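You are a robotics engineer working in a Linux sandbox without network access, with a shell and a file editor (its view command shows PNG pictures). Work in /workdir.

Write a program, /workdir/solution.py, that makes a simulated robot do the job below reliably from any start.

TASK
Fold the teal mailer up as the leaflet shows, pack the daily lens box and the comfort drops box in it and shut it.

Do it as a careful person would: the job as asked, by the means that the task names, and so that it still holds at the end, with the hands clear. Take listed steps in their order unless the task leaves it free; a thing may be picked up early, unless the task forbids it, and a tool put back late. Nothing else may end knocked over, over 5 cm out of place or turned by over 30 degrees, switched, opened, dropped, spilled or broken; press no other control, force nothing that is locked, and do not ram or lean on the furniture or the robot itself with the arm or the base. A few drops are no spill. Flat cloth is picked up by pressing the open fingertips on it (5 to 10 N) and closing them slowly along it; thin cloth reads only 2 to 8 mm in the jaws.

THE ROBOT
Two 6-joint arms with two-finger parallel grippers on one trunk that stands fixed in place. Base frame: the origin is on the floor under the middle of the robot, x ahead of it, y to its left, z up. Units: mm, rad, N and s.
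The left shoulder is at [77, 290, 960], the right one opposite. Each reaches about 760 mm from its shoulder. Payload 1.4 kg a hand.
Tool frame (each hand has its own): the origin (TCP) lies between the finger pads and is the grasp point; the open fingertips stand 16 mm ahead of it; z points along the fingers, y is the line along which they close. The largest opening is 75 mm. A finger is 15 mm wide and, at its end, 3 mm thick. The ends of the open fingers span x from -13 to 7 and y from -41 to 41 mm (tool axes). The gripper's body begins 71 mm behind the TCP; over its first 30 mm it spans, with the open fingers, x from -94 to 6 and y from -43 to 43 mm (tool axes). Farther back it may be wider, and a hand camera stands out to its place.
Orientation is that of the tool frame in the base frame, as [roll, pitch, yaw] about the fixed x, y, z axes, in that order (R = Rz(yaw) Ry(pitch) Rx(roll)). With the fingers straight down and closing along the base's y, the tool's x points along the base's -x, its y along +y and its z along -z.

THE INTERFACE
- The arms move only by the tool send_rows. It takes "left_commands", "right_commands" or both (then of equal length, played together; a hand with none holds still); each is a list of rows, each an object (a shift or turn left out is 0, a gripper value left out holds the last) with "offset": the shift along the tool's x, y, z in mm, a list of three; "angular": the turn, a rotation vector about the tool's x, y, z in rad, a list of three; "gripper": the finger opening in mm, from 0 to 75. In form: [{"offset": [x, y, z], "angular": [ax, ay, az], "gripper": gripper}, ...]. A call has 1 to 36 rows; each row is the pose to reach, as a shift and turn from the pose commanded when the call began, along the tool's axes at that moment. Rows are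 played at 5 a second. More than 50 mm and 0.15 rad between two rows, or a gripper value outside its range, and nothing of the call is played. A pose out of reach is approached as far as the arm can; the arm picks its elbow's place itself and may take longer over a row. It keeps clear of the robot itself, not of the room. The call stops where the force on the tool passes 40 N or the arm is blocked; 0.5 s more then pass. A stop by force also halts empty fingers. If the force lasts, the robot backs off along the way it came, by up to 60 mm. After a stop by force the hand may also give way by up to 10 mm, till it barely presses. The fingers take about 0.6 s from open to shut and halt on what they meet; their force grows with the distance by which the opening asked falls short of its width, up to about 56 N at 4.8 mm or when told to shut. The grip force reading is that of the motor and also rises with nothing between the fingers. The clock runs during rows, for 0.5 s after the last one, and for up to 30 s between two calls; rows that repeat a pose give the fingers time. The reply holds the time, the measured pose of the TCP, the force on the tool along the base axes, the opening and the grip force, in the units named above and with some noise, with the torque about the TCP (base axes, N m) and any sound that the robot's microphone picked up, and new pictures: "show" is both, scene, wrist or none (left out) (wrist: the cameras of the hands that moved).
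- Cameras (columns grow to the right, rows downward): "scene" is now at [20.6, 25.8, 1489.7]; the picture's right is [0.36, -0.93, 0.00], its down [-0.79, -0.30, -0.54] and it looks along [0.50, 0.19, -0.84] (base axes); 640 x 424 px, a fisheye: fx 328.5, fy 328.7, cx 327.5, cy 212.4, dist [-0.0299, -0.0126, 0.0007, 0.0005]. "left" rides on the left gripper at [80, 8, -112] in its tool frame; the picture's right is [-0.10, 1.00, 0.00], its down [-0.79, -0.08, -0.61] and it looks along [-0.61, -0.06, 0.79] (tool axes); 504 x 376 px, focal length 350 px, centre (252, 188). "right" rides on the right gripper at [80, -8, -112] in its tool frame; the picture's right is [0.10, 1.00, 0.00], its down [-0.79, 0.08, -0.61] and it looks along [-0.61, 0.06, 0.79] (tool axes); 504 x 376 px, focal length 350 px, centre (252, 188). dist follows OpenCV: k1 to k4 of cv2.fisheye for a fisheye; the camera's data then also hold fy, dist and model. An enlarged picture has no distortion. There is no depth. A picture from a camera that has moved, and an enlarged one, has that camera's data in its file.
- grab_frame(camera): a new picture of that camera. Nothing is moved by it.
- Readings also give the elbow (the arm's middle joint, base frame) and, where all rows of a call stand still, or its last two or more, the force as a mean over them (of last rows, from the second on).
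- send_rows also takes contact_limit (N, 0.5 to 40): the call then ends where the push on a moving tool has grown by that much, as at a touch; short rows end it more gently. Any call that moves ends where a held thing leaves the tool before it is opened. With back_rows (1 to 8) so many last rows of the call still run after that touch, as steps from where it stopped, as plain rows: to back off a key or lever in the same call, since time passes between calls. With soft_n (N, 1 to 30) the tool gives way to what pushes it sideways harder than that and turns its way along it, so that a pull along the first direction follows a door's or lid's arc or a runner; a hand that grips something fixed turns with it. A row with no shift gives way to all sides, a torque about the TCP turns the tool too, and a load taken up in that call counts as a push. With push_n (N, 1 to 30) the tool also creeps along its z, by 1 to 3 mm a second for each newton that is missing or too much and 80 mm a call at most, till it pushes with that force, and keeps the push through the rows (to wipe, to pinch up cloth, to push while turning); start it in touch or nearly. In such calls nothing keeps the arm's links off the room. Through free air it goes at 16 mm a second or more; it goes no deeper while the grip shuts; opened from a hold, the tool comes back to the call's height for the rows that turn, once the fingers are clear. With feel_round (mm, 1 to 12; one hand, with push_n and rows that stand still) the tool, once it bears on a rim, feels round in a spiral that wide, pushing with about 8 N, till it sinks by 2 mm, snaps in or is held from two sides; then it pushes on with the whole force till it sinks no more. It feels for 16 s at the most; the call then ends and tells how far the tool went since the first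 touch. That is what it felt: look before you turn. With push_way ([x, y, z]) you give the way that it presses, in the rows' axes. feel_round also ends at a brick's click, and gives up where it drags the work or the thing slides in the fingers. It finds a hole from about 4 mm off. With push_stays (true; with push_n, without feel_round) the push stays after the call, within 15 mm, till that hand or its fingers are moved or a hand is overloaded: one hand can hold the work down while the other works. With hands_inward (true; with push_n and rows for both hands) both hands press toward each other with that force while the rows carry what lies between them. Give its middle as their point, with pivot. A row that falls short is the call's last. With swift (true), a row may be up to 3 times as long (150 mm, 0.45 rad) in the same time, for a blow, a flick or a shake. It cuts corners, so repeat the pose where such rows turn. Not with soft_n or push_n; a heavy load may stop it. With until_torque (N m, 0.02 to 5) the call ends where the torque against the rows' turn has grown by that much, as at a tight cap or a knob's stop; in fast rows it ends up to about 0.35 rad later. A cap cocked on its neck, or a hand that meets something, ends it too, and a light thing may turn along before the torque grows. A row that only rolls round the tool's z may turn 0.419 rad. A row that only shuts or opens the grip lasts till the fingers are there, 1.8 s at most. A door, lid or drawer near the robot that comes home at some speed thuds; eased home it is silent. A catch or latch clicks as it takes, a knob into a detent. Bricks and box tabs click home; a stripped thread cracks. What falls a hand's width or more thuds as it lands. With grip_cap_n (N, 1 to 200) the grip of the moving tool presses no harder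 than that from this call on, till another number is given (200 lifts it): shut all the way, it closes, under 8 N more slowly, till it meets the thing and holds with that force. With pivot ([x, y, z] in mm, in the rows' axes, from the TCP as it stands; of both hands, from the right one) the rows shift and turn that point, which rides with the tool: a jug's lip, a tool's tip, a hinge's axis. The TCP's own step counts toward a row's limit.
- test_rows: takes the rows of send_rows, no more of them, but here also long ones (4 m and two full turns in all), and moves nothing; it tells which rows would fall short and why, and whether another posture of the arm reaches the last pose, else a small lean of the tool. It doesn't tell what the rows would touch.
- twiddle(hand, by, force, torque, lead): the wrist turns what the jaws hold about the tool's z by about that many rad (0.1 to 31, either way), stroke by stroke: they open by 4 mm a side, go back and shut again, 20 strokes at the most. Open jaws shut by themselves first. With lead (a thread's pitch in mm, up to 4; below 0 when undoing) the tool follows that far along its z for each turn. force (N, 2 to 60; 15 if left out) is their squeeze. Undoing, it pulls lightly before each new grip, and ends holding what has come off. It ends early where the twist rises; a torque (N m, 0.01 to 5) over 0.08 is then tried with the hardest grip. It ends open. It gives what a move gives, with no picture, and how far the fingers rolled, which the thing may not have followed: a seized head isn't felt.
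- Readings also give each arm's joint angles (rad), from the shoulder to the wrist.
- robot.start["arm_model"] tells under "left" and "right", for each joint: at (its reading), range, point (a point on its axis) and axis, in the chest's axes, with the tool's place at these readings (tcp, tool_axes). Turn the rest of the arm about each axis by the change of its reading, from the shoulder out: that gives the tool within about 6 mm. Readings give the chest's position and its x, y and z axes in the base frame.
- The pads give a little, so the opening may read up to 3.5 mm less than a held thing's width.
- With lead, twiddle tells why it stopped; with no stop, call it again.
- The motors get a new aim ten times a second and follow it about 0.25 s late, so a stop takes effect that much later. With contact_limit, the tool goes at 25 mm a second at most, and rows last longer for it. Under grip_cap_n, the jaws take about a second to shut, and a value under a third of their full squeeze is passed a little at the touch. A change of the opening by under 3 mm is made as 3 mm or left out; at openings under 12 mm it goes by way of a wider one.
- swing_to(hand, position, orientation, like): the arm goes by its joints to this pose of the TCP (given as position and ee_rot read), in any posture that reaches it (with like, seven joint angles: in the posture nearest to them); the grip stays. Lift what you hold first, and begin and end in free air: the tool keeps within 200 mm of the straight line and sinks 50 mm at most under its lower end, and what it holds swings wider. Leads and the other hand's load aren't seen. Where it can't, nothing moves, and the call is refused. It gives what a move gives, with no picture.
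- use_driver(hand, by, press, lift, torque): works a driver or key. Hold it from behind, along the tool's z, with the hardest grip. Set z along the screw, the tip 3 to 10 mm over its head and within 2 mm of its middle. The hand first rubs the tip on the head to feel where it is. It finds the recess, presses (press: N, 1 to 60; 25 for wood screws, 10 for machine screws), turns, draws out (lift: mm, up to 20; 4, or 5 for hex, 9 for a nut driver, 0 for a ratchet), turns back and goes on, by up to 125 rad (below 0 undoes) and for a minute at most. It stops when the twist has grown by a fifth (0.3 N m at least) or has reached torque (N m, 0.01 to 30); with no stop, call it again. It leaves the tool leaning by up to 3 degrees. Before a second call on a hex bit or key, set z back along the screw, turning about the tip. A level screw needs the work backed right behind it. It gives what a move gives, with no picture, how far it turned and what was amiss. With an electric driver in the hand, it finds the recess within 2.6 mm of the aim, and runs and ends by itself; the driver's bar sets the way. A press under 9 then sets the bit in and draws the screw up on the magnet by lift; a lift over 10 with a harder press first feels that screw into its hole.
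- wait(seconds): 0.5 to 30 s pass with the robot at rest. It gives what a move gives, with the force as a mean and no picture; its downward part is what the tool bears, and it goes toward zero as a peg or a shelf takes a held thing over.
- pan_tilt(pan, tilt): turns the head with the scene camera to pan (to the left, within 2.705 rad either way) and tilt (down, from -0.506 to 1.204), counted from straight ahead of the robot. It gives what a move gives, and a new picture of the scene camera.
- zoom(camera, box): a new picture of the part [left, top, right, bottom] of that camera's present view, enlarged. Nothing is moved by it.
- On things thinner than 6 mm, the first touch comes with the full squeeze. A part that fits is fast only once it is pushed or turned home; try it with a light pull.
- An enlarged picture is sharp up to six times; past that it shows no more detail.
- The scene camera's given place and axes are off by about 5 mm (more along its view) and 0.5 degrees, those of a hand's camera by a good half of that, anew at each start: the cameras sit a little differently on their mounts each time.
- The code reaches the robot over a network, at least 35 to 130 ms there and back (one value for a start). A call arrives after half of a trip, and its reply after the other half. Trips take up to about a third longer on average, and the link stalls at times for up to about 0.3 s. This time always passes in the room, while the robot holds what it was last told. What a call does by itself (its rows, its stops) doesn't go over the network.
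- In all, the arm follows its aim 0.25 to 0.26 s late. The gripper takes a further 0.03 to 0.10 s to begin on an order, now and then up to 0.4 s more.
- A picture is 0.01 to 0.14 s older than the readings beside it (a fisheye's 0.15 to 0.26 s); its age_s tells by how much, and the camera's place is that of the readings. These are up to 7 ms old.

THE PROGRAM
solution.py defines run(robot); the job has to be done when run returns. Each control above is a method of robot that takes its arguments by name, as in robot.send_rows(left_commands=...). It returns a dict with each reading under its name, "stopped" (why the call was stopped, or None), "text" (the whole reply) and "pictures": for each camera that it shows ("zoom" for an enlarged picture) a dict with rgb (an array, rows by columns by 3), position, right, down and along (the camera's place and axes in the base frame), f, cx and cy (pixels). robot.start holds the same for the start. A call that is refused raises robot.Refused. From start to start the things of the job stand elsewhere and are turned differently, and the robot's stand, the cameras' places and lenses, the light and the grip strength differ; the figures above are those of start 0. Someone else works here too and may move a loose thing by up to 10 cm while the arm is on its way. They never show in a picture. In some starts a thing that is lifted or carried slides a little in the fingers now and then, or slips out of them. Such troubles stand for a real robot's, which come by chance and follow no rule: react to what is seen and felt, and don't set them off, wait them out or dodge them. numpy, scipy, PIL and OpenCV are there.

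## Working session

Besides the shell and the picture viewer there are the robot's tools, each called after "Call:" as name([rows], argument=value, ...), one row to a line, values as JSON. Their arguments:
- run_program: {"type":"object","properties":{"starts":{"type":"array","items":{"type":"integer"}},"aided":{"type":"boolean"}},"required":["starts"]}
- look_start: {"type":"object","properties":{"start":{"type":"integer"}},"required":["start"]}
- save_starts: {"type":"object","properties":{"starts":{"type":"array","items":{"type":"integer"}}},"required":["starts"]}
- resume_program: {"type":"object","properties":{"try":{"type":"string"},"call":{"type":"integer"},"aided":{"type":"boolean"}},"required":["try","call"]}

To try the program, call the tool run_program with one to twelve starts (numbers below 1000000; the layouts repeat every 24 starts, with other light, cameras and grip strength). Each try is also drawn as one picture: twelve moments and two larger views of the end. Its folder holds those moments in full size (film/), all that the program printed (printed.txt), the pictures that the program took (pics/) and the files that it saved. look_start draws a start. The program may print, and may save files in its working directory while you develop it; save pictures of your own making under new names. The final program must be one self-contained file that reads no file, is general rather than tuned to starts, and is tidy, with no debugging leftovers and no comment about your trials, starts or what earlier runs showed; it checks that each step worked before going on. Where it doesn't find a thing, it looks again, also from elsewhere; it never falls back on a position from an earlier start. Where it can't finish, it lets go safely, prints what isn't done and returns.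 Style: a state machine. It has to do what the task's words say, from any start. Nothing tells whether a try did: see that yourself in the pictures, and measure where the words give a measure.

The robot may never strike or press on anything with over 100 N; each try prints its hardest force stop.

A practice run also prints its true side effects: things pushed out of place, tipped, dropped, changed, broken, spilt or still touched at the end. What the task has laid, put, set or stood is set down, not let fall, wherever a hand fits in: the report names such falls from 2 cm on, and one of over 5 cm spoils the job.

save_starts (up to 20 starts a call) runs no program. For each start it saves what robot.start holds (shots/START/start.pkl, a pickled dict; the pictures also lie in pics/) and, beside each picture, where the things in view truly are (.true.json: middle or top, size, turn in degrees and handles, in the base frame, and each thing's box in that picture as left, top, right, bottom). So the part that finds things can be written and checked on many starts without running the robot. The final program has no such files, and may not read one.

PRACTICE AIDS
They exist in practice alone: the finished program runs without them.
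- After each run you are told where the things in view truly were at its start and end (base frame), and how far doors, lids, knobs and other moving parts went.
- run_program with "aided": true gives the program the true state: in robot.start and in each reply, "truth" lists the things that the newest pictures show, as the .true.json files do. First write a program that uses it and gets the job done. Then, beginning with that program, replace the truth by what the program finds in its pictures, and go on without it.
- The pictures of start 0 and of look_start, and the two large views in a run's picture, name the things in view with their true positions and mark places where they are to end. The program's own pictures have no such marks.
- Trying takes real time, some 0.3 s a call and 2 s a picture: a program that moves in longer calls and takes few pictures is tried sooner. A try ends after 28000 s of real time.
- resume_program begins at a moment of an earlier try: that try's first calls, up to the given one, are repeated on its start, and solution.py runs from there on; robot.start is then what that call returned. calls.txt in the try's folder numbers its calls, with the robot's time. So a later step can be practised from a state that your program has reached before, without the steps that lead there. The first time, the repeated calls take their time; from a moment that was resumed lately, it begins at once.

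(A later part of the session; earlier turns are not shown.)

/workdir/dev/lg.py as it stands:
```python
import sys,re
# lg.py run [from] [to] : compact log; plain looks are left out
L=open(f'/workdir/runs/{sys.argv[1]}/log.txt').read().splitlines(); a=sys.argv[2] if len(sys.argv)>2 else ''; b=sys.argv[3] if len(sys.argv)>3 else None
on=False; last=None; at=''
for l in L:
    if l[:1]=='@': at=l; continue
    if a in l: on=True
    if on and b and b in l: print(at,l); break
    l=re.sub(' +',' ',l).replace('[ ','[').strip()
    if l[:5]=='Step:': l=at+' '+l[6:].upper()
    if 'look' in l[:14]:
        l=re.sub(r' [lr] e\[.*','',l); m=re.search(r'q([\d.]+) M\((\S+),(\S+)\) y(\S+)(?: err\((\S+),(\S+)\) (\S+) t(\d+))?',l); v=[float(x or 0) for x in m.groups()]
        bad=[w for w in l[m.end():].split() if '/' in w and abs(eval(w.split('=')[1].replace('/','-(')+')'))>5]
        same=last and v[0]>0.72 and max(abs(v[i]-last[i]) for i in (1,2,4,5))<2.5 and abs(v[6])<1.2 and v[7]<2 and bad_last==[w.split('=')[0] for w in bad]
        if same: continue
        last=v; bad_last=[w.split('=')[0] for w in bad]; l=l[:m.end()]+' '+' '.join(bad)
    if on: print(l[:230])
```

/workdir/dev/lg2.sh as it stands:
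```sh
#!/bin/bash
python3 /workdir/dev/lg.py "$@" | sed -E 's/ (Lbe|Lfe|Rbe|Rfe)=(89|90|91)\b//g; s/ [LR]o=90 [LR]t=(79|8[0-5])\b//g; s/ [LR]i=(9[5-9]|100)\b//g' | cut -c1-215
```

Call:
run_program(starts=[3,1,9,10,0], aided=true)

```text
start 3: the program ran to its end; ended at 1444 s after 1515 calls; force stops 0; side effects: none; picture: runs/066_start3/film.png
truly, at the start (base frame, mm): teal mailer middle [421.0, -84.0, 741.0], turned -86.0 degrees; daily lens box middle [383.0, 257.0, 750.0], turned -1.0 degrees; teal mailer inside top [425.0, -84.0, 743.0], turned -86.0 degrees; comfort drops box middle [427.0, -413.0, 749.0], turned 107.0 degrees; teal mailer right front ear middle [344.0, -198.0, 741.0], turned to -0.0 degrees (shut 90.0, open 0.0); teal mailer right outer wall middle [429.0, -204.0, 741.0], turned to -0.0 degrees (shut 90.0, open 0.0); teal mailer right wall top middle [431.0, -239.0, 741.0], turned to 0.0 degrees (shut 90.0, open 0.0); teal mailer left inner wall middle [409.0, 104.0, 741.0], turned to 0.0 degrees (shut 90.0, open 0.0); teal mailer right inner wall middle [434.0, -273.0, 741.0], turned to 0.0 degrees (shut 90.0, open 0.0); teal mailer left front ear middle [330.0, 19.0, 741.0], turned to -0.0 degrees (shut 90.0, open 0.0); teal mailer left wall top middle [411.0, 70.0, 741.0], turned to 0.0 degrees (shut 90.0, open 0.0); teal mailer left outer wall middle [413.0, 35.0, 741.0], turned to -0.0 degrees (shut 90.0, open 0.0); teal mailer front wall middle [336.0, -90.0, 741.0], turned to 0.0 degrees (shut 90.0, open 0.0); teal mailer right back ear middle [512.0, -187.0, 741.0], turned to 0.0 degrees (shut 90.0, open 0.0); teal mailer left back ear middle [498.0, 30.0, 741.0], turned to 0.0 degrees (shut 90.0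, open 0.0); teal mailer back wall middle [507.0, -79.0, 741.0], turned to -0.0 degrees (shut 90.0, open 0.0)
truly, at the end (base frame, mm): teal mailer middle [420.0, -37.0, 741.0], turned -93.0 degrees; orange t-shirt middle [602.0, 387.0, 768.0], its own corners (two of the hem, then the upper outer ends) [[539.0, 405.0, 742.0], [568.0, 318.0, 742.0], [598.0, 291.0, 741.0], [558.0, 469.0, 741.0]], the middle of its top edge [702.0, 366.0, 742.0], 20% lying open; teal mailer right wall top middle [415.0, -122.0, 805.0], turned to 80.9 degrees (shut 90.0, open 0.0); teal mailer right front ear middle [385.0, -120.0, 772.0], turned to 89.5 degrees (shut 90.0, open 0.0); teal mailer right outer wall middle [415.0, -126.0, 773.0], turned to 89.6 degrees (shut 90.0, open 0.0); mailing box middle [631.0, -524.0, 770.0], turned -49.0 degrees; teal mailer right inner wall middle [415.0, -119.0, 775.0], turned to 98.3 degrees (shut 90.0, open 0.0); teal mailer right lid wing middle [417.0, -115.0, 779.0], turned to 89.1 degrees (shut 90.0, open 0.0); teal mailer left wall top middle [425.0, 48.0, 805.0], turned to 80.9 degrees (shut 90.0, open 0.0); teal mailer left front ear middle [395.0, 49.0, 772.0], turned to 89.5 degrees (shut 90.0, open 0.0)
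truly, parts that move: teal mailer right front ear turns from 90 (shut) to 0 (open) degrees: -0 at the start, -28 to 155.1 on the way, 89.5 at the end; teal mailer right outer wall turns from 90 (shut) to 0 (open) degrees: -0 at the start, -0 to 90.4 on the way, 89.6 at the end; teal mailer right wall top turns from 90 (shut) to 0 (open) degrees: 0 at the start, 0 to 99.7 on the way, 80.9 at the end; teal mailer left inner wall turns from 90 (shut) to 0 (open) degrees: 0 at the start, 0 to 107.4 on the way, 98.3 at the end; teal mailer right inner wall turns from 90 (shut) to 0 (open) degrees: 0 at the start, 0 to 110.6 on the way, 98.3 at the end; teal mailer left front ear turns from 90 (shut) to 0 (open) degrees: -0 at the start, -28 to 155.4 on the way, 89.5 at the end; teal mailer left wall top turns from 90 (shut) to 0 (open) degrees: 0 at the start, -0.3 to 98.2 on the way, 80.9 at the end; teal mailer left outer wall turns from 90 (shut) to 0 (open) degrees: -0 at the start, -0.1 to 90.9 on the way, 89.6 at the end
Not done: shut the lid and what comes after it.

start 1: the program ran to its end; ended at 1277 s after 1600 calls; force stops 0; side effects: none; picture: runs/066_start1/film.png
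truly, at the start (base frame, mm): teal mailer middle [483.0, -112.0, 741.0], turned -118.0 degrees; daily lens box middle [498.0, 208.0, 750.0], turned 85.0 degrees; teal mailer inside top [487.0, -114.0, 743.0], turned -118.0 degrees; comfort drops box middle [438.0, -487.0, 749.0], turned -11.0 degrees; teal mailer right front ear middle [358.0, -169.0, 741.0], turned to -0.0 degrees (shut 90.0, open 0.0); teal mailer right wall top middle [411.0, -249.0, 741.0], turned to 0.0 degrees (shut 90.0, open 0.0); teal mailer right inner wall middle [395.0, -279.0, 741.0], turned to 0.0 degrees (shut 90.0, open 0.0); teal mailer right outer wall middle [427.0, -218.0, 741.0], turned to -0.0 degrees (shut 90.0, open 0.0); teal mailer front wall middle [408.0, -72.0, 741.0], turned to 0.0 degrees (shut 90.0, open 0.0); teal mailer right back ear middle [507.0, -247.0, 741.0], turned to 0.0 degrees (shut 90.0, open 0.0); teal mailer back wall middle [559.0, -152.0, 741.0], turned to -0.0 degrees (shut 90.0, open 0.0); teal mailer right lid wing middle [586.0, -280.0, 741.0], turned to 0.0 degrees (shut 90.0, open 0.0); teal mailer left front ear middle [460.0, 23.0, 741.0], turned to -0.0 degrees (shut 90.0, open 0.0); teal mailer left outer wall middle [539.0, -6.0, 741.0], turned to -0.0 degrees (shut 90.0, open 0.0); teal mailer lid middle [633.0, -191.0, 741.0], turned to -0.0 degrees (shut 90.0, open 0.0); orange t-shirt middle [652.0, 337.0, 768.0], its own corners (two of the hem, then the upper outer ends) [[589.0, 355.0, 742.0], [618.0, 268.0, 742.0], [648.0, 241.0, 741.0], [608.0, 419.0, 741.0]], the middle of its top edge [752.0, 316.0, 742.0], 20% lying open
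truly, at the end (base frame, mm): teal mailer middle [406.0, -40.0, 741.0], turned -93.0 degrees; daily lens box middle [411.0, -41.0, 753.0], turned 88.0 degrees; teal mailer right lid wing middle [402.0, -118.0, 825.0], turned to 88.0 degrees (shut 90.0, open 0.0); teal mailer right wall top middle [403.0, -125.0, 805.0], turned to 81.2 degrees (shut 90.0, open 0.0); teal mailer right front ear middle [372.0, -124.0, 772.0], turned to 89.5 degrees (shut 90.0, open 0.0); teal mailer right outer wall middle [403.0, -128.0, 773.0], turned to 89.6 degrees (shut 90.0, open 0.0); teal mailer right inner wall middle [403.0, -121.0, 775.0], turned to 98.0 degrees (shut 90.0, open 0.0); teal mailer tuck flap middle [358.0, -38.0, 874.0], turned to 55.5 degrees (shut 90.0, open 0.0); orange t-shirt middle [652.0, 337.0, 768.0], its own corners (two of the hem, then the upper outer ends) [[589.0, 355.0, 742.0], [618.0, 268.0, 742.0], [648.0, 241.0, 741.0], [608.0, 419.0, 741.0]], the middle of its top edge [752.0, 316.0, 742.0], 20% lying open
truly, parts that move: teal mailer right front ear turns from 90 (shut) to 0 (open) degrees: -0 at the start, -19.9 to 153.8 on the way, 89.5 at the end; teal mailer right wall top turns from 90 (shut) to 0 (open) degrees: 0 at the start, 0 to 99.6 on the way, 81.2 at the end; teal mailer right inner wall turns from 90 (shut) to 0 (open) degrees: 0 at the start, 0 to 110.8 on the way, 98 at the end; teal mailer right outer wall turns from 90 (shut) to 0 (open) degrees: -0 at the start, -0 to 90.4 on the way, 89.6 at the end; teal mailer front wall turns from 90 (shut) to 0 (open) degrees: 0 at the start, -3.4 to 143.6 on the way, 89.5 at the end; teal mailer right back ear turns from 90 (shut) to 0 (open) degrees: 0 at the start, -1.2 to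 151.3 on the way, 89.5 at the end; teal mailer back wall turns from 90 (shut) to 0 (open) degrees: -0 at the start, -0.5 to 100.7 on the way, 90.9 at the end; teal mailer right lid wing turns from 90 (shut) to 0 (open) degrees: 0 at the start, 0 to 141.9 on the way, 88 at the end
Trouble: the tuck went down outside the front wall
Trouble: the mailer cannot be made out
Trouble: the mailer cannot be made out
Not done: shut the lid and what comes after it.

start 9: the program ran to its end; ended at 1353 s after 1620 calls; force stops 0; side effects: none; picture: runs/066_start9/film.png
truly, at the start (base frame, mm): teal mailer middle [433.0, 83.0, 741.0], turned -88.0 degrees; daily lens box middle [435.0, 349.0, 750.0], turned 10.0 degrees; teal mailer inside top [437.0, 83.0, 743.0], turned -88.0 degrees; comfort drops box middle [412.0, -283.0, 749.0], turned -123.0 degrees; teal mailer right front ear middle [353.0, -29.0, 741.0], turned to -0.0 degrees (shut 90.0, open 0.0); teal mailer right wall top middle [438.0, -72.0, 741.0], turned to 0.0 degrees (shut 90.0, open 0.0); teal mailer right inner wall middle [440.0, -106.0, 741.0], turned to 0.0 degrees (shut 90.0, open 0.0); teal mailer right outer wall middle [437.0, -37.0, 741.0], turned to -0.0 degrees (shut 90.0, open 0.0); teal mailer left front ear middle [345.0, 188.0, 741.0], turned to -0.0 degrees (shut 90.0, open 0.0); teal mailer front wall middle [348.0, 80.0, 741.0], turned to 0.0 degrees (shut 90.0, open 0.0); teal mailer left outer wall middle [428.0, 203.0, 741.0], turned to -0.0 degrees (shut 90.0, open 0.0); teal mailer left wall top middle [427.0, 237.0, 741.0], turned to 0.0 degrees (shut 90.0, open 0.0); teal mailer left inner wall middle [426.0, 272.0, 741.0], turned to 0.0 degrees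 (shut 90.0, open 0.0); teal mailer right back ear middle [521.0, -23.0, 741.0], turned to 0.0 degrees (shut 90.0, open 0.0); teal mailer left back ear middle [513.0, 194.0, 741.0], turned to 0.0 degrees (shut 90.0, open 0.0); teal mailer back wall middle [518.0, 86.0, 741.0], turned to -0.0 degrees (shut 90.0, open 0.0)
truly, at the end (base frame, mm): teal mailer middle [379.0, 42.0, 741.0], turned -87.0 degrees; daily lens box middle [385.0, 48.0, 753.0], turned -87.0 degrees; teal mailer inside top [383.0, 42.0, 743.0], turned -87.0 degrees; teal mailer left lid wing middle [374.0, 120.0, 825.0], turned to 88.0 degrees (shut 90.0, open 0.0); teal mailer left wall top middle [375.0, 127.0, 805.0], turned to 82.2 degrees (shut 90.0, open 0.0); teal mailer left front ear middle [344.0, 125.0, 772.0], turned to 89.5 degrees (shut 90.0, open 0.0); teal mailer left outer wall middle [374.0, 130.0, 773.0], turned to 89.6 degrees (shut 90.0, open 0.0); mailing box middle [596.0, -371.0, 770.0], turned -45.0 degrees; orange t-shirt middle [602.0, 487.0, 768.0], its own corners (two of the hem, then the upper outer ends) [[539.0, 505.0, 742.0], [567.0, 418.0, 742.0], [598.0, 391.0, 741.0], [558.0, 569.0, 741.0]], the middle of its top edge [701.0, 466.0, 742.0], 20% lying open; teal mailer left inner wall middle [375.0, 123.0, 774.0], turned to 97.1 degrees (shut 90.0, open 0.0); teal mailer tuck flap middle [330.0, 39.0, 873.0], turned to 54.2 degrees (shut 90.0, open 0.0)
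truly, parts that move: teal mailer right front ear turns from 90 (shut) to 0 (open) degrees: -0 at the start, -27.8 to 155.6 on the way, 89.5 at the end; teal mailer right wall top turns from 90 (shut) to 0 (open) degrees: 0 at the start, -0.2 to 99.8 on the way, 81.3 at the end; teal mailer right inner wall turns from 90 (shut) to 0 (open) degrees: 0 at the start, 0 to 107.2 on the way, 98 at the end; teal mailer right outer wall turns from 90 (shut) to 0 (open) degrees: -0 at the start, -0 to 90.4 on the way, 89.6 at the end; teal mailer left front ear turns from 90 (shut) to 0 (open) degrees: -0 at the start, -27.8 to 158.8 on the way, 89.5 at the end; teal mailer front wall turns from 90 (shut) to 0 (open) degrees: 0 at the start, -3.3 to 146.4 on the way, 89.5 at the end; teal mailer left outer wall turns from 90 (shut) to 0 (open) degrees: -0 at the start, -0.7 to 90.7 on the way, 89.6 at the end; teal mailer left wall top turns from 90 (shut) to 0 (open) degrees: 0 at the start, 0 to 99.1 on the way, 82.2 at the end
Trouble: the daily lens box is not where it was
Trouble: the tuck went down outside the front wall
Trouble: the mailer cannot be made out
Trouble: the mailer cannot be made out
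Not done: shut the lid and what comes after it.

start 10: the program ran to its end; ended at 1316 s after 1459 calls; force stops 0; side effects: none; picture: runs/066_start10/film.png
truly, at the start (base frame, mm): teal mailer middle [473.0, -134.0, 741.0], turned -86.0 degrees; daily lens box middle [481.0, 179.0, 750.0], turned -64.0 degrees; teal mailer inside top [477.0, -134.0, 743.0], turned -86.0 degrees; comfort drops box middle [479.0, -438.0, 749.0], turned -124.0 degrees; teal mailer left front ear middle [382.0, -31.0, 741.0], turned to -0.0 degrees (shut 90.0, open 0.0); teal mailer left inner wall middle [460.0, 55.0, 741.0], turned to 0.0 degrees (shut 90.0, open 0.0); teal mailer left wall top middle [463.0, 20.0, 741.0], turned to 0.0 degrees (shut 90.0, open 0.0); teal mailer left outer wall middle [465.0, -14.0, 741.0], turned to -0.0 degrees (shut 90.0, open 0.0); teal mailer front wall middle [388.0, -140.0, 741.0], turned to 0.0 degrees (shut 90.0, open 0.0); teal mailer left back ear middle [550.0, -20.0, 741.0], turned to 0.0 degrees (shut 90.0, open 0.0); teal mailer right front ear middle [397.0, -248.0, 741.0], turned to -0.0 degrees (shut 90.0, open 0.0); teal mailer back wall middle [559.0, -128.0, 741.0], turned to -0.0 degrees (shut 90.0, open 0.0); teal mailer right inner wall middle [486.0, -323.0, 741.0], turned to 0.0 degrees (shut 90.0, open 0.0); teal mailer right outer wall middle [482.0, -254.0, 741.0], turned to -0.0 degrees (shut 90.0, open 0.0); teal mailer right wall top middle [484.0, -289.0, 741.0], turned to 0.0 degrees (shut 90.0, open 0.0); teal mailer left lid wing middle [636.0, -22.0, 741.0], turned to 0.0 degrees (shut 90.0, open 0.0)
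truly, at the end (base frame, mm): teal mailer middle [386.0, -44.0, 741.0], turned -92.0 degrees; teal mailer right wall top middle [384.0, -130.0, 805.0], turned to 81.3 degrees (shut 90.0, open 0.0); teal mailer right front ear middle [353.0, -129.0, 772.0], turned to 89.5 degrees (shut 90.0, open 0.0); teal mailer right outer wall middle [384.0, -133.0, 773.0], turned to 89.6 degrees (shut 90.0, open 0.0); teal mailer right inner wall middle [384.0, -126.0, 775.0], turned to 98.0 degrees (shut 90.0, open 0.0); teal mailer right lid wing middle [385.0, -122.0, 780.0], turned to 89.0 degrees (shut 90.0, open 0.0); orange t-shirt middle [652.0, 337.0, 768.0], its own corners (two of the hem, then the upper outer ends) [[589.0, 355.0, 742.0], [618.0, 268.0, 742.0], [648.0, 241.0, 741.0], [608.0, 419.0, 741.0]], the middle of its top edge [752.0, 316.0, 742.0], 20% lying open
truly, parts that move: teal mailer left front ear turns from 90 (shut) to 0 (open) degrees: -0 at the start, -23.1 to 153.8 on the way, 89.5 at the end; teal mailer left inner wall turns from 90 (shut) to 0 (open) degrees: 0 at the start, 0 to 106.5 on the way, 98.5 at the end; teal mailer left wall top turns from 90 (shut) to 0 (open) degrees: 0 at the start, -0.2 to 98 on the way, 80.8 at the end; teal mailer left outer wall turns from 90 (shut) to 0 (open) degrees: -0 at the start, -0 to 90.6 on the way, 89.6 at the end; teal mailer front wall turns from 90 (shut) to 0 (open) degrees: 0 at the start, -3.7 to 144.8 on the way, 89.4 at the end; teal mailer left back ear turns from 90 (shut) to 0 (open) degrees: 0 at the start, -5.1 to 149.5 on the way, 89.5 at the end; teal mailer right front ear turns from 90 (shut) to 0 (open) degrees: -0 at the start, -23.1 to 157.1 on the way, 89.5 at the end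; teal mailer back wall turns from 90 (shut) to 0 (open) degrees: -0 at the start, -0.6 to 102.1 on the way, 91 at the end
Trouble: the tuck went down outside the front wall
Not done: shut the lid and what comes after it.

start 0: the program ran to its end; ended at 862 s after 999 calls; force stops 1, the hardest at 40 N; side effects: none; picture: runs/066_start0/film.png
truly, at the start (base frame, mm): teal mailer middle [461.0, -58.0, 741.0], turned -86.0 degrees; daily lens box middle [450.0, 282.0, 750.0], turned 140.0 degrees; teal mailer inside top [465.0, -57.0, 743.0], turned -86.0 degrees; comfort drops box middle [468.0, -362.0, 749.0], turned -164.0 degrees; teal mailer left front ear middle [370.0, 45.0, 741.0], turned to -0.0 degrees (shut 90.0, open 0.0); teal mailer left inner wall middle [448.0, 131.0, 741.0], turned to 0.0 degrees (shut 90.0, open 0.0); teal mailer left wall top middle [450.0, 97.0, 741.0], turned to 0.0 degrees (shut 90.0, open 0.0); teal mailer left outer wall middle [453.0, 62.0, 741.0], turned to -0.0 degrees (shut 90.0, open 0.0); teal mailer front wall middle [376.0, -63.0, 741.0], turned to 0.0 degrees (shut 90.0, open 0.0); teal mailer left back ear middle [537.0, 56.0, 741.0], turned to 0.0 degrees (shut 90.0, open 0.0); mailing box middle [617.0, -518.0, 770.0], turned 155.0 degrees; teal mailer back wall middle [546.0, -52.0, 741.0], turned to -0.0 degrees (shut 90.0, open 0.0); teal mailer right front ear middle [384.0, -172.0, 741.0], turned to -0.0 degrees (shut 90.0, open 0.0); teal mailer left lid wing middle [623.0, 53.0, 741.0], turned to 0.0 degrees (shut 90.0, open 0.0); teal mailer right inner wall middle [473.0, -246.0, 741.0], turned to 0.0 degrees (shut 90.0, open 0.0); teal mailer right outer wall middle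 [469.0, -177.0, 741.0], turned to -0.0 degrees (shut 90.0, open 0.0)
truly, at the end (base frame, mm): teal mailer middle [392.0, -53.0, 741.0], turned -94.0 degrees; daily lens box middle [370.0, 333.0, 750.0], turned -180.0 degrees; teal mailer inside top [396.0, -54.0, 743.0], turned -94.0 degrees; comfort drops box middle [378.0, -433.0, 749.0], turned -180.0 degrees; teal mailer right inner wall middle [380.0, -242.0, 742.0], turned to 0.2 degrees (shut 90.0, open 0.0); teal mailer right wall top middle [382.0, -208.0, 742.0], turned to -0.2 degrees (shut 90.0, open 0.0); teal mailer right lid wing middle [437.0, -157.0, 857.0], turned to 2.7 degrees (shut 90.0, open 0.0); teal mailer right outer wall middle [384.0, -173.0, 742.0], turned to 0.2 degrees (shut 90.0, open 0.0); teal mailer right back ear middle [416.0, -142.0, 771.0], turned to 85.2 degrees (shut 90.0, open 0.0); mailing box middle [617.0, -518.0, 770.0], turned 155.0 degrees; orange t-shirt middle [652.0, 387.0, 768.0], its own corners (two of the hem, then the upper outer ends) [[589.0, 405.0, 742.0], [618.0, 318.0, 742.0], [648.0, 291.0, 741.0], [608.0, 469.0, 741.0]], the middle of its top edge [752.0, 366.0, 742.0], 20% lying open; teal mailer tuck flap middle [444.0, -57.0, 937.0], turned to 0.0 degrees (shut 90.0, open 0.0)
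truly, parts that move: teal mailer left front ear turns from 90 (shut) to 0 (open) degrees: -0 at the start, -27.9 to 152.8 on the way, 89.5 at the end; teal mailer left inner wall turns from 90 (shut) to 0 (open) degrees: 0 at the start, 0 to 108.9 on the way, 90.5 at the end; teal mailer left wall top turns from 90 (shut) to 0 (open) degrees: 0 at the start, 0 to 99.2 on the way, 88.8 at the end; teal mailer left outer wall turns from 90 (shut) to 0 (open) degrees: -0 at the start, -0 to 90.5 on the way, 89.6 at the end; teal mailer front wall turns from 90 (shut) to 0 (open) degrees: 0 at the start, -3.7 to 147.1 on the way, 90.2 at the end; teal mailer left back ear turns from 90 (shut) to 0 (open) degrees: 0 at the start, -1.2 to 149.9 on the way, 89.5 at the end; teal mailer back wall turns from 90 (shut) to 0 (open) degrees: -0 at the start, -0.6 to 104.3 on the way, 91 at the end; teal mailer right front ear turns from 90 (shut) to 0 (open) degrees: -0 at the start, -27.9 to 152.9 on the way, 84.3 at the end
Trouble: a move was stopped: stopped in row 1 (right hand): the force on the tool passed its limit at 40 N (the readings are from after the stop); the commanded
Not done: roll the left side wall in and what comes after it.
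```

```bash
cd /workdir && for s in 3 10; do echo "=== $s"; dev/lg2.sh 066_start$s 'shut the lid'; done
```

```text
=== 3
@1296 [186] t=1191.7 SHUT THE LID
[189] 10,68: M(413,-47,741) y2 t0 Lw=85 Rw=82 back=91 front=89 lid=13 tuck=61 | l e[0 0 0] F[3 -1 -2] w0.0 P[0 0 0] r e[1 0 0] F[2 0 1] w40.2 P[1 1 -1]
[190] 26,66: M(413,-48,741) y2 t0 Lw=86 Rw=86 back=91 front=89 lid=30 tuck=65 | l e[1 0 0] F[4 -1 -3] w0.0 P[0 0 0] r e[-1 -1 -2] F[4 0 0] w43.0 P[0 0 -1]
[191] 34,68: M(413,-47,741) y2 t0 Lw=88 Rw=88 back=91 front=89 lid=36 tuck=67 | l e[-2 1 -1] F[2 0 -1] w0.0 P[-1 1 -1] r e[0 -2 -1] F[-2 -3 0] w52.1 P[1 1 -2]
[192] 38,92: M(416,-44,741) y0 t0 Lw=88 Rw=88 back=91 front=89 lid=40 tuck=94 | l e[1 0 0] F[2 0 -2] w0.0 P[0 0 0] r e[-1 0 0] F[1 1 2] w43.4 P[3 2 -3]
[193] look q0.80 M(401,-42) y0 err(-15,2) 0.3 t0 
[194] 42,116: M(418,-40,741) y-3 t0 Lw=88 Rt=81 Rw=88 back=91 front=89 lid=46 tuck=122 | l e[2 -1 1] F[6 0 3] w0.0 P[-3 0 -1] r e[1 0 1] F[-2 -1 2] w37.8 P[5 3 -3]
[195] look q0.80 M(402,-38) y-3 err(-16,2) 0.3 t0 tuck=116/122
[196] 46,118: M(418,-40,741) y-3 t0 Lw=88 Rt=81 Rw=88 back=91 front=89 lid=52 tuck=123 | l e[2 0 1] F[2 0 0] w0.0 P[-2 0 -1] r e[-3 -4 -6] F[-5 -2 2] w34.6 P[3 0 -2]
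[197] look q0.80 M(402,-38) y-2 err(-16,2) 0.6 t0 lid=46/52
[198] 58,118: M(416,-39,741) y-3 t0 Lw=88 Rt=81 Rw=88 back=91 front=89 lid=58 tuck=127 | l e[0 0 0] F[6 0 1] w0.0 P[-2 0 -1] r e[0 -1 -2] F[-3 -1 2] w34.6 P[5 3 -2]
[199] look q0.79 M(400,-38) y-3 err(-16,1) 0.2 t0 tuck=118/127
STOP stopped in row 2 (right hand): the held thing left the tool; the comma
[200] 67,108: M(415,-43,741) y-3 t0 Lw=89 Rt=81 Rw=89 back=91 front=89 lid=71 tuck=115 | l e[-1 0 -2] F[2 1 0] w0.0 P[-1 0 -1] r e[-2 -2 -4] F[-2 -2 1] w33.9 P[2 1 -2]
[201] look q0.67 M(398,-42) y-3 err(-17,1) 0.1 t0 tuck=108/115
[202] look1 q0.69 M(398,-42) y-3 err(-17,1) 0.1 t0 tuck=108/115
[203] look q0.79 M(399,-41) y-3 err(-15,2) 0.3 t0 
[204] in: M(414,-43,741) y-3 t0 Lw=89 Rt=81 Rw=89 back=91 front=89 lid=74 tuck=102 | l e[1 1 0] F[-3 1 1] w0.0 r e[4 0 1] F[-2 -2 3] w54.2 P[-1 0 -3]
[205] rim -1.00: M(414,-43,741) y-3 t0 Lw=89 Rt=81 Rw=89 back=91 front=89 lid=74 tuck=102 | l e[1 1 0] F[-3 1 1] w0.0 r e[4 0 1] F[-2 -2 3] w54.2 P[-1 0 -3]
[206] pressed: M(417,-41,741) y-3 t0 Lw=89 Rw=89 back=91 front=89 lid=92 tuck=88 | l e[2 0 0] F[-2 0 0] w0.0 r e[1 0 0] F[-2 -2 6] w53.9 P[1 1 -2]
[207] look q0.87 M(402,-38) y-3 err(-15,2) 0.2 t0 
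[208] side q0.93 lid=84/92 tuck=82/88 [-3. -1. -0.]
@1451 [210] t=1327.8 SHUT THE LID
[211] look q0.77 M(402,-39) y-3 err(-15,1) 0.1 t0 lid=84/92 tuck=82/88
[212] pressed: M(419,-39,741) y-3 t0 Lw=89 Rt=81 Rw=89 front=89 lid=92 tuck=88 | r e[2 1 0] F[-3 -3 4] w53.9 P[0 0 -1]
[213] look q0.90 M(404,-37) y-3 err(-15,2) -0.0 t0 
[214] side q0.92 lid=84/92 tuck=81/88 [-2. -1. -1.]
@1483 [216] t=1385.9 SHUT THE LID
[217] look q0.73 M(403,-37) y-3 err(-16,2) 0.0 t0 lid=84/92 tuck=81/88
[218] pressed: M(420,-37,741) y-3 t0 Lw=89 Rt=81 Rw=89 front=89 lid=92 tuck=88 | r e[3 1 1] F[-1 -1 2] w54.2 P[1 1 -2]
[219] look q0.88 M(405,-35) y-3 err(-15,2) -0.3 t0 
[220] side q0.90 lid=84/92 tuck=81/88 [-2. -1. -1.]
[221] look q0.72 M(405,-35) y-3 err(-15,2) -0.2 t0 
Not done: shut the lid and what comes after it.
end t=1443.7
=== 10
@1246 [173] t=1100.4 SHUT THE LID
[176] 10,68: M(389,-53,741) y1 t0 Lw=82 Rw=81 back=91 front=89 lid=13 tuck=61 | l e[0 0 0] F[2 -1 -1] w0.0 P[0 1 0] r e[1 0 0] F[2 -2 0] w40.0 P[0 2 -3]
[177] 26,66: M(377,-50,741) y5 t0 Lw=83 Rt=81 Rw=83 back=91 lid=22 tuck=78 | l e[0 0 0] F[3 0 -2] w0.0 P[0 0 0] r e[0 0 2] F[-4 -2 4] w43.2 P[-1 1 -5]
[178] 34,68: M(378,-50,741) y5 t0 Lw=86 Rt=81 Rw=86 back=91 lid=30 tuck=85 | l e[0 0 0] F[4 0 -2] w0.0 P[0 1 0] r e[-2 -2 0] F[-2 -2 2] w52.6 P[1 2 -4]
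[179] 38,92: M(392,-47,741) y2 t0 Lw=88 Rt=81 Rw=88 back=91 front=89 lid=37 tuck=96 | l e[1 0 1] F[-3 0 2] w0.0 P[-1 1 -1] r e[-2 0 0] F[-3 -1 1] w43.9 P[2 2 -4]
[180] look q0.75 M(396,-45) y2 err(4,2) 0.4 t0 
[181] 42,116: M(393,-43,741) y0 t0 Lw=88 Rt=81 Rw=88 back=91 front=89 lid=41 tuck=123 | l e[1 0 0] F[3 0 0] w0.0 P[-2 1 -1] r e[1 0 1] F[-2 0 1] w35.6 P[4 2 -3]
[182] look q0.81 M(396,-41) y0 err(3,2) 0.2 t0 tuck=116/123
[183] 46,118: M(393,-44,741) y-1 t0 Lw=88 Rt=81 Rw=88 back=91 front=89 lid=46 tuck=125 | l e[2 -1 1] F[1 0 0] w0.0 P[-2 1 -1] r e[-1 -2 -3] F[-3 -2 1] w33.8 P[1 1 -2]
[185] 58,118: M(392,-43,741) y-2 t0 Lw=88 Rt=81 Rw=88 back=91 front=89 lid=57 tuck=126 | l e[1 -1 0] F[-2 2 2] w0.0 P[-2 1 -1] r e[-1 -1 -2] F[-1 -1 2] w33.8 P[2 1 -2]
[187] 67,108: M(391,-44,742) y-2 t0 Lw=88 Rt=81 Rw=88 back=91 front=89 lid=66 tuck=115 | l e[0 0 1] F[-1 -1 -1] w0.0 P[-1 1 -1] r e[0 -1 -1] F[0 0 0] w34.2 P[1 0 -3]
[188] look q0.82 M(393,-42) y-2 err(2,2) -0.5 t0 tuck=108/115
[189] look q0.77 M(394,-41) y-2 err(8,3) 0.0 t0 
[190] in: M(386,-44,741) y-2 t0 Lw=89 Rt=81 Rw=89 back=91 front=89 lid=67 tuck=105 | l e[2 -1 3] F[-2 0 0] w0.0 r e[7 0 3] F[-2 -2 3] w54.0 P[-1 0 -3]
[191] rim 0.86: M(386,-44,741) y-2 t0 Lw=89 Rt=81 Rw=89 back=91 front=89 lid=68 tuck=104 | l e[2 -1 3] F[-2 0 0] w0.0 r e[7 0 3] F[-2 -2 3] w54.0 P[-1 0 -3]
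from [('shut_lid', 1931)]
Trouble: the tuck went down outside the front wall
at l e[2 -1 4] F[0 0 0] w0.0 r e[1 -1 2] F[-2 -1 0] w53.6
[192] trouble: M(386,-44,741) y-2 t0 Lw=88 Rt=81 Rw=88 back=91 lid=63 tuck=106 | l e[2 -1 4] F[0 0 0] w0.0 r e[1 -1 2] F[-2 -1 0] w53.6
[193] look q0.64 M(389,-42) y-1 err(3,2) 0.9 t0 lid=47/63 tuck=55/106
[194] look1 q0.64 M(388,-42) y-1 err(2,2) 0.8 t0 lid=47/63 tuck=55/106
[195] look q0.66 M(388,-42) y-1 err(2,2) 0.7 t0 tuck=55/106
[196] look1 q0.61 M(388,-42) y-1 err(2,2) 0.7 t0 tuck=55/106
[197] side q0.83 lid=69/63 tuck=110/106 [1. -4. 2.]
[198] look q0.73 M(389,-42) y-1 err(3,2) 0.7 t0 
@1397 [199] t=1203.0 SHUT THE LID
[200] look q0.81 M(389,-42) y-2 err(3,2) 0.4 t0 lid=69/63
[201] pressed: M(386,-45,741) y-2 t0 Lw=89 Rt=81 Rw=89 front=89 lid=91 tuck=89 | r e[1 0 -1] F[-3 -1 1] w53.6 P[1 1 -1]
[202] look q0.87 M(390,-42) y-1 err(4,3) 0.7 t0 
[203] side q0.92 lid=84/91 tuck=83/89 [-1. -2. -0.]
@1427 [205] t=1259.3 SHUT THE LID
[206] look q0.77 M(390,-42) y-1 err(4,3) 0.5 t0 lid=84/91 tuck=83/89
[207] pressed: M(386,-44,741) y-2 t0 Lw=89 Rt=81 Rw=89 front=89 lid=91 tuck=89 | r e[1 0 0] F[2 1 2] w53.6 P[0 1 -1]
[208] look q0.87 M(390,-42) y-1 err(4,2) 0.7 t0 
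[209] side q0.92 lid=84/91 tuck=82/89 [-1. -2. -0.]
Not done: shut the lid and what comes after it.
end t=1316.2
```

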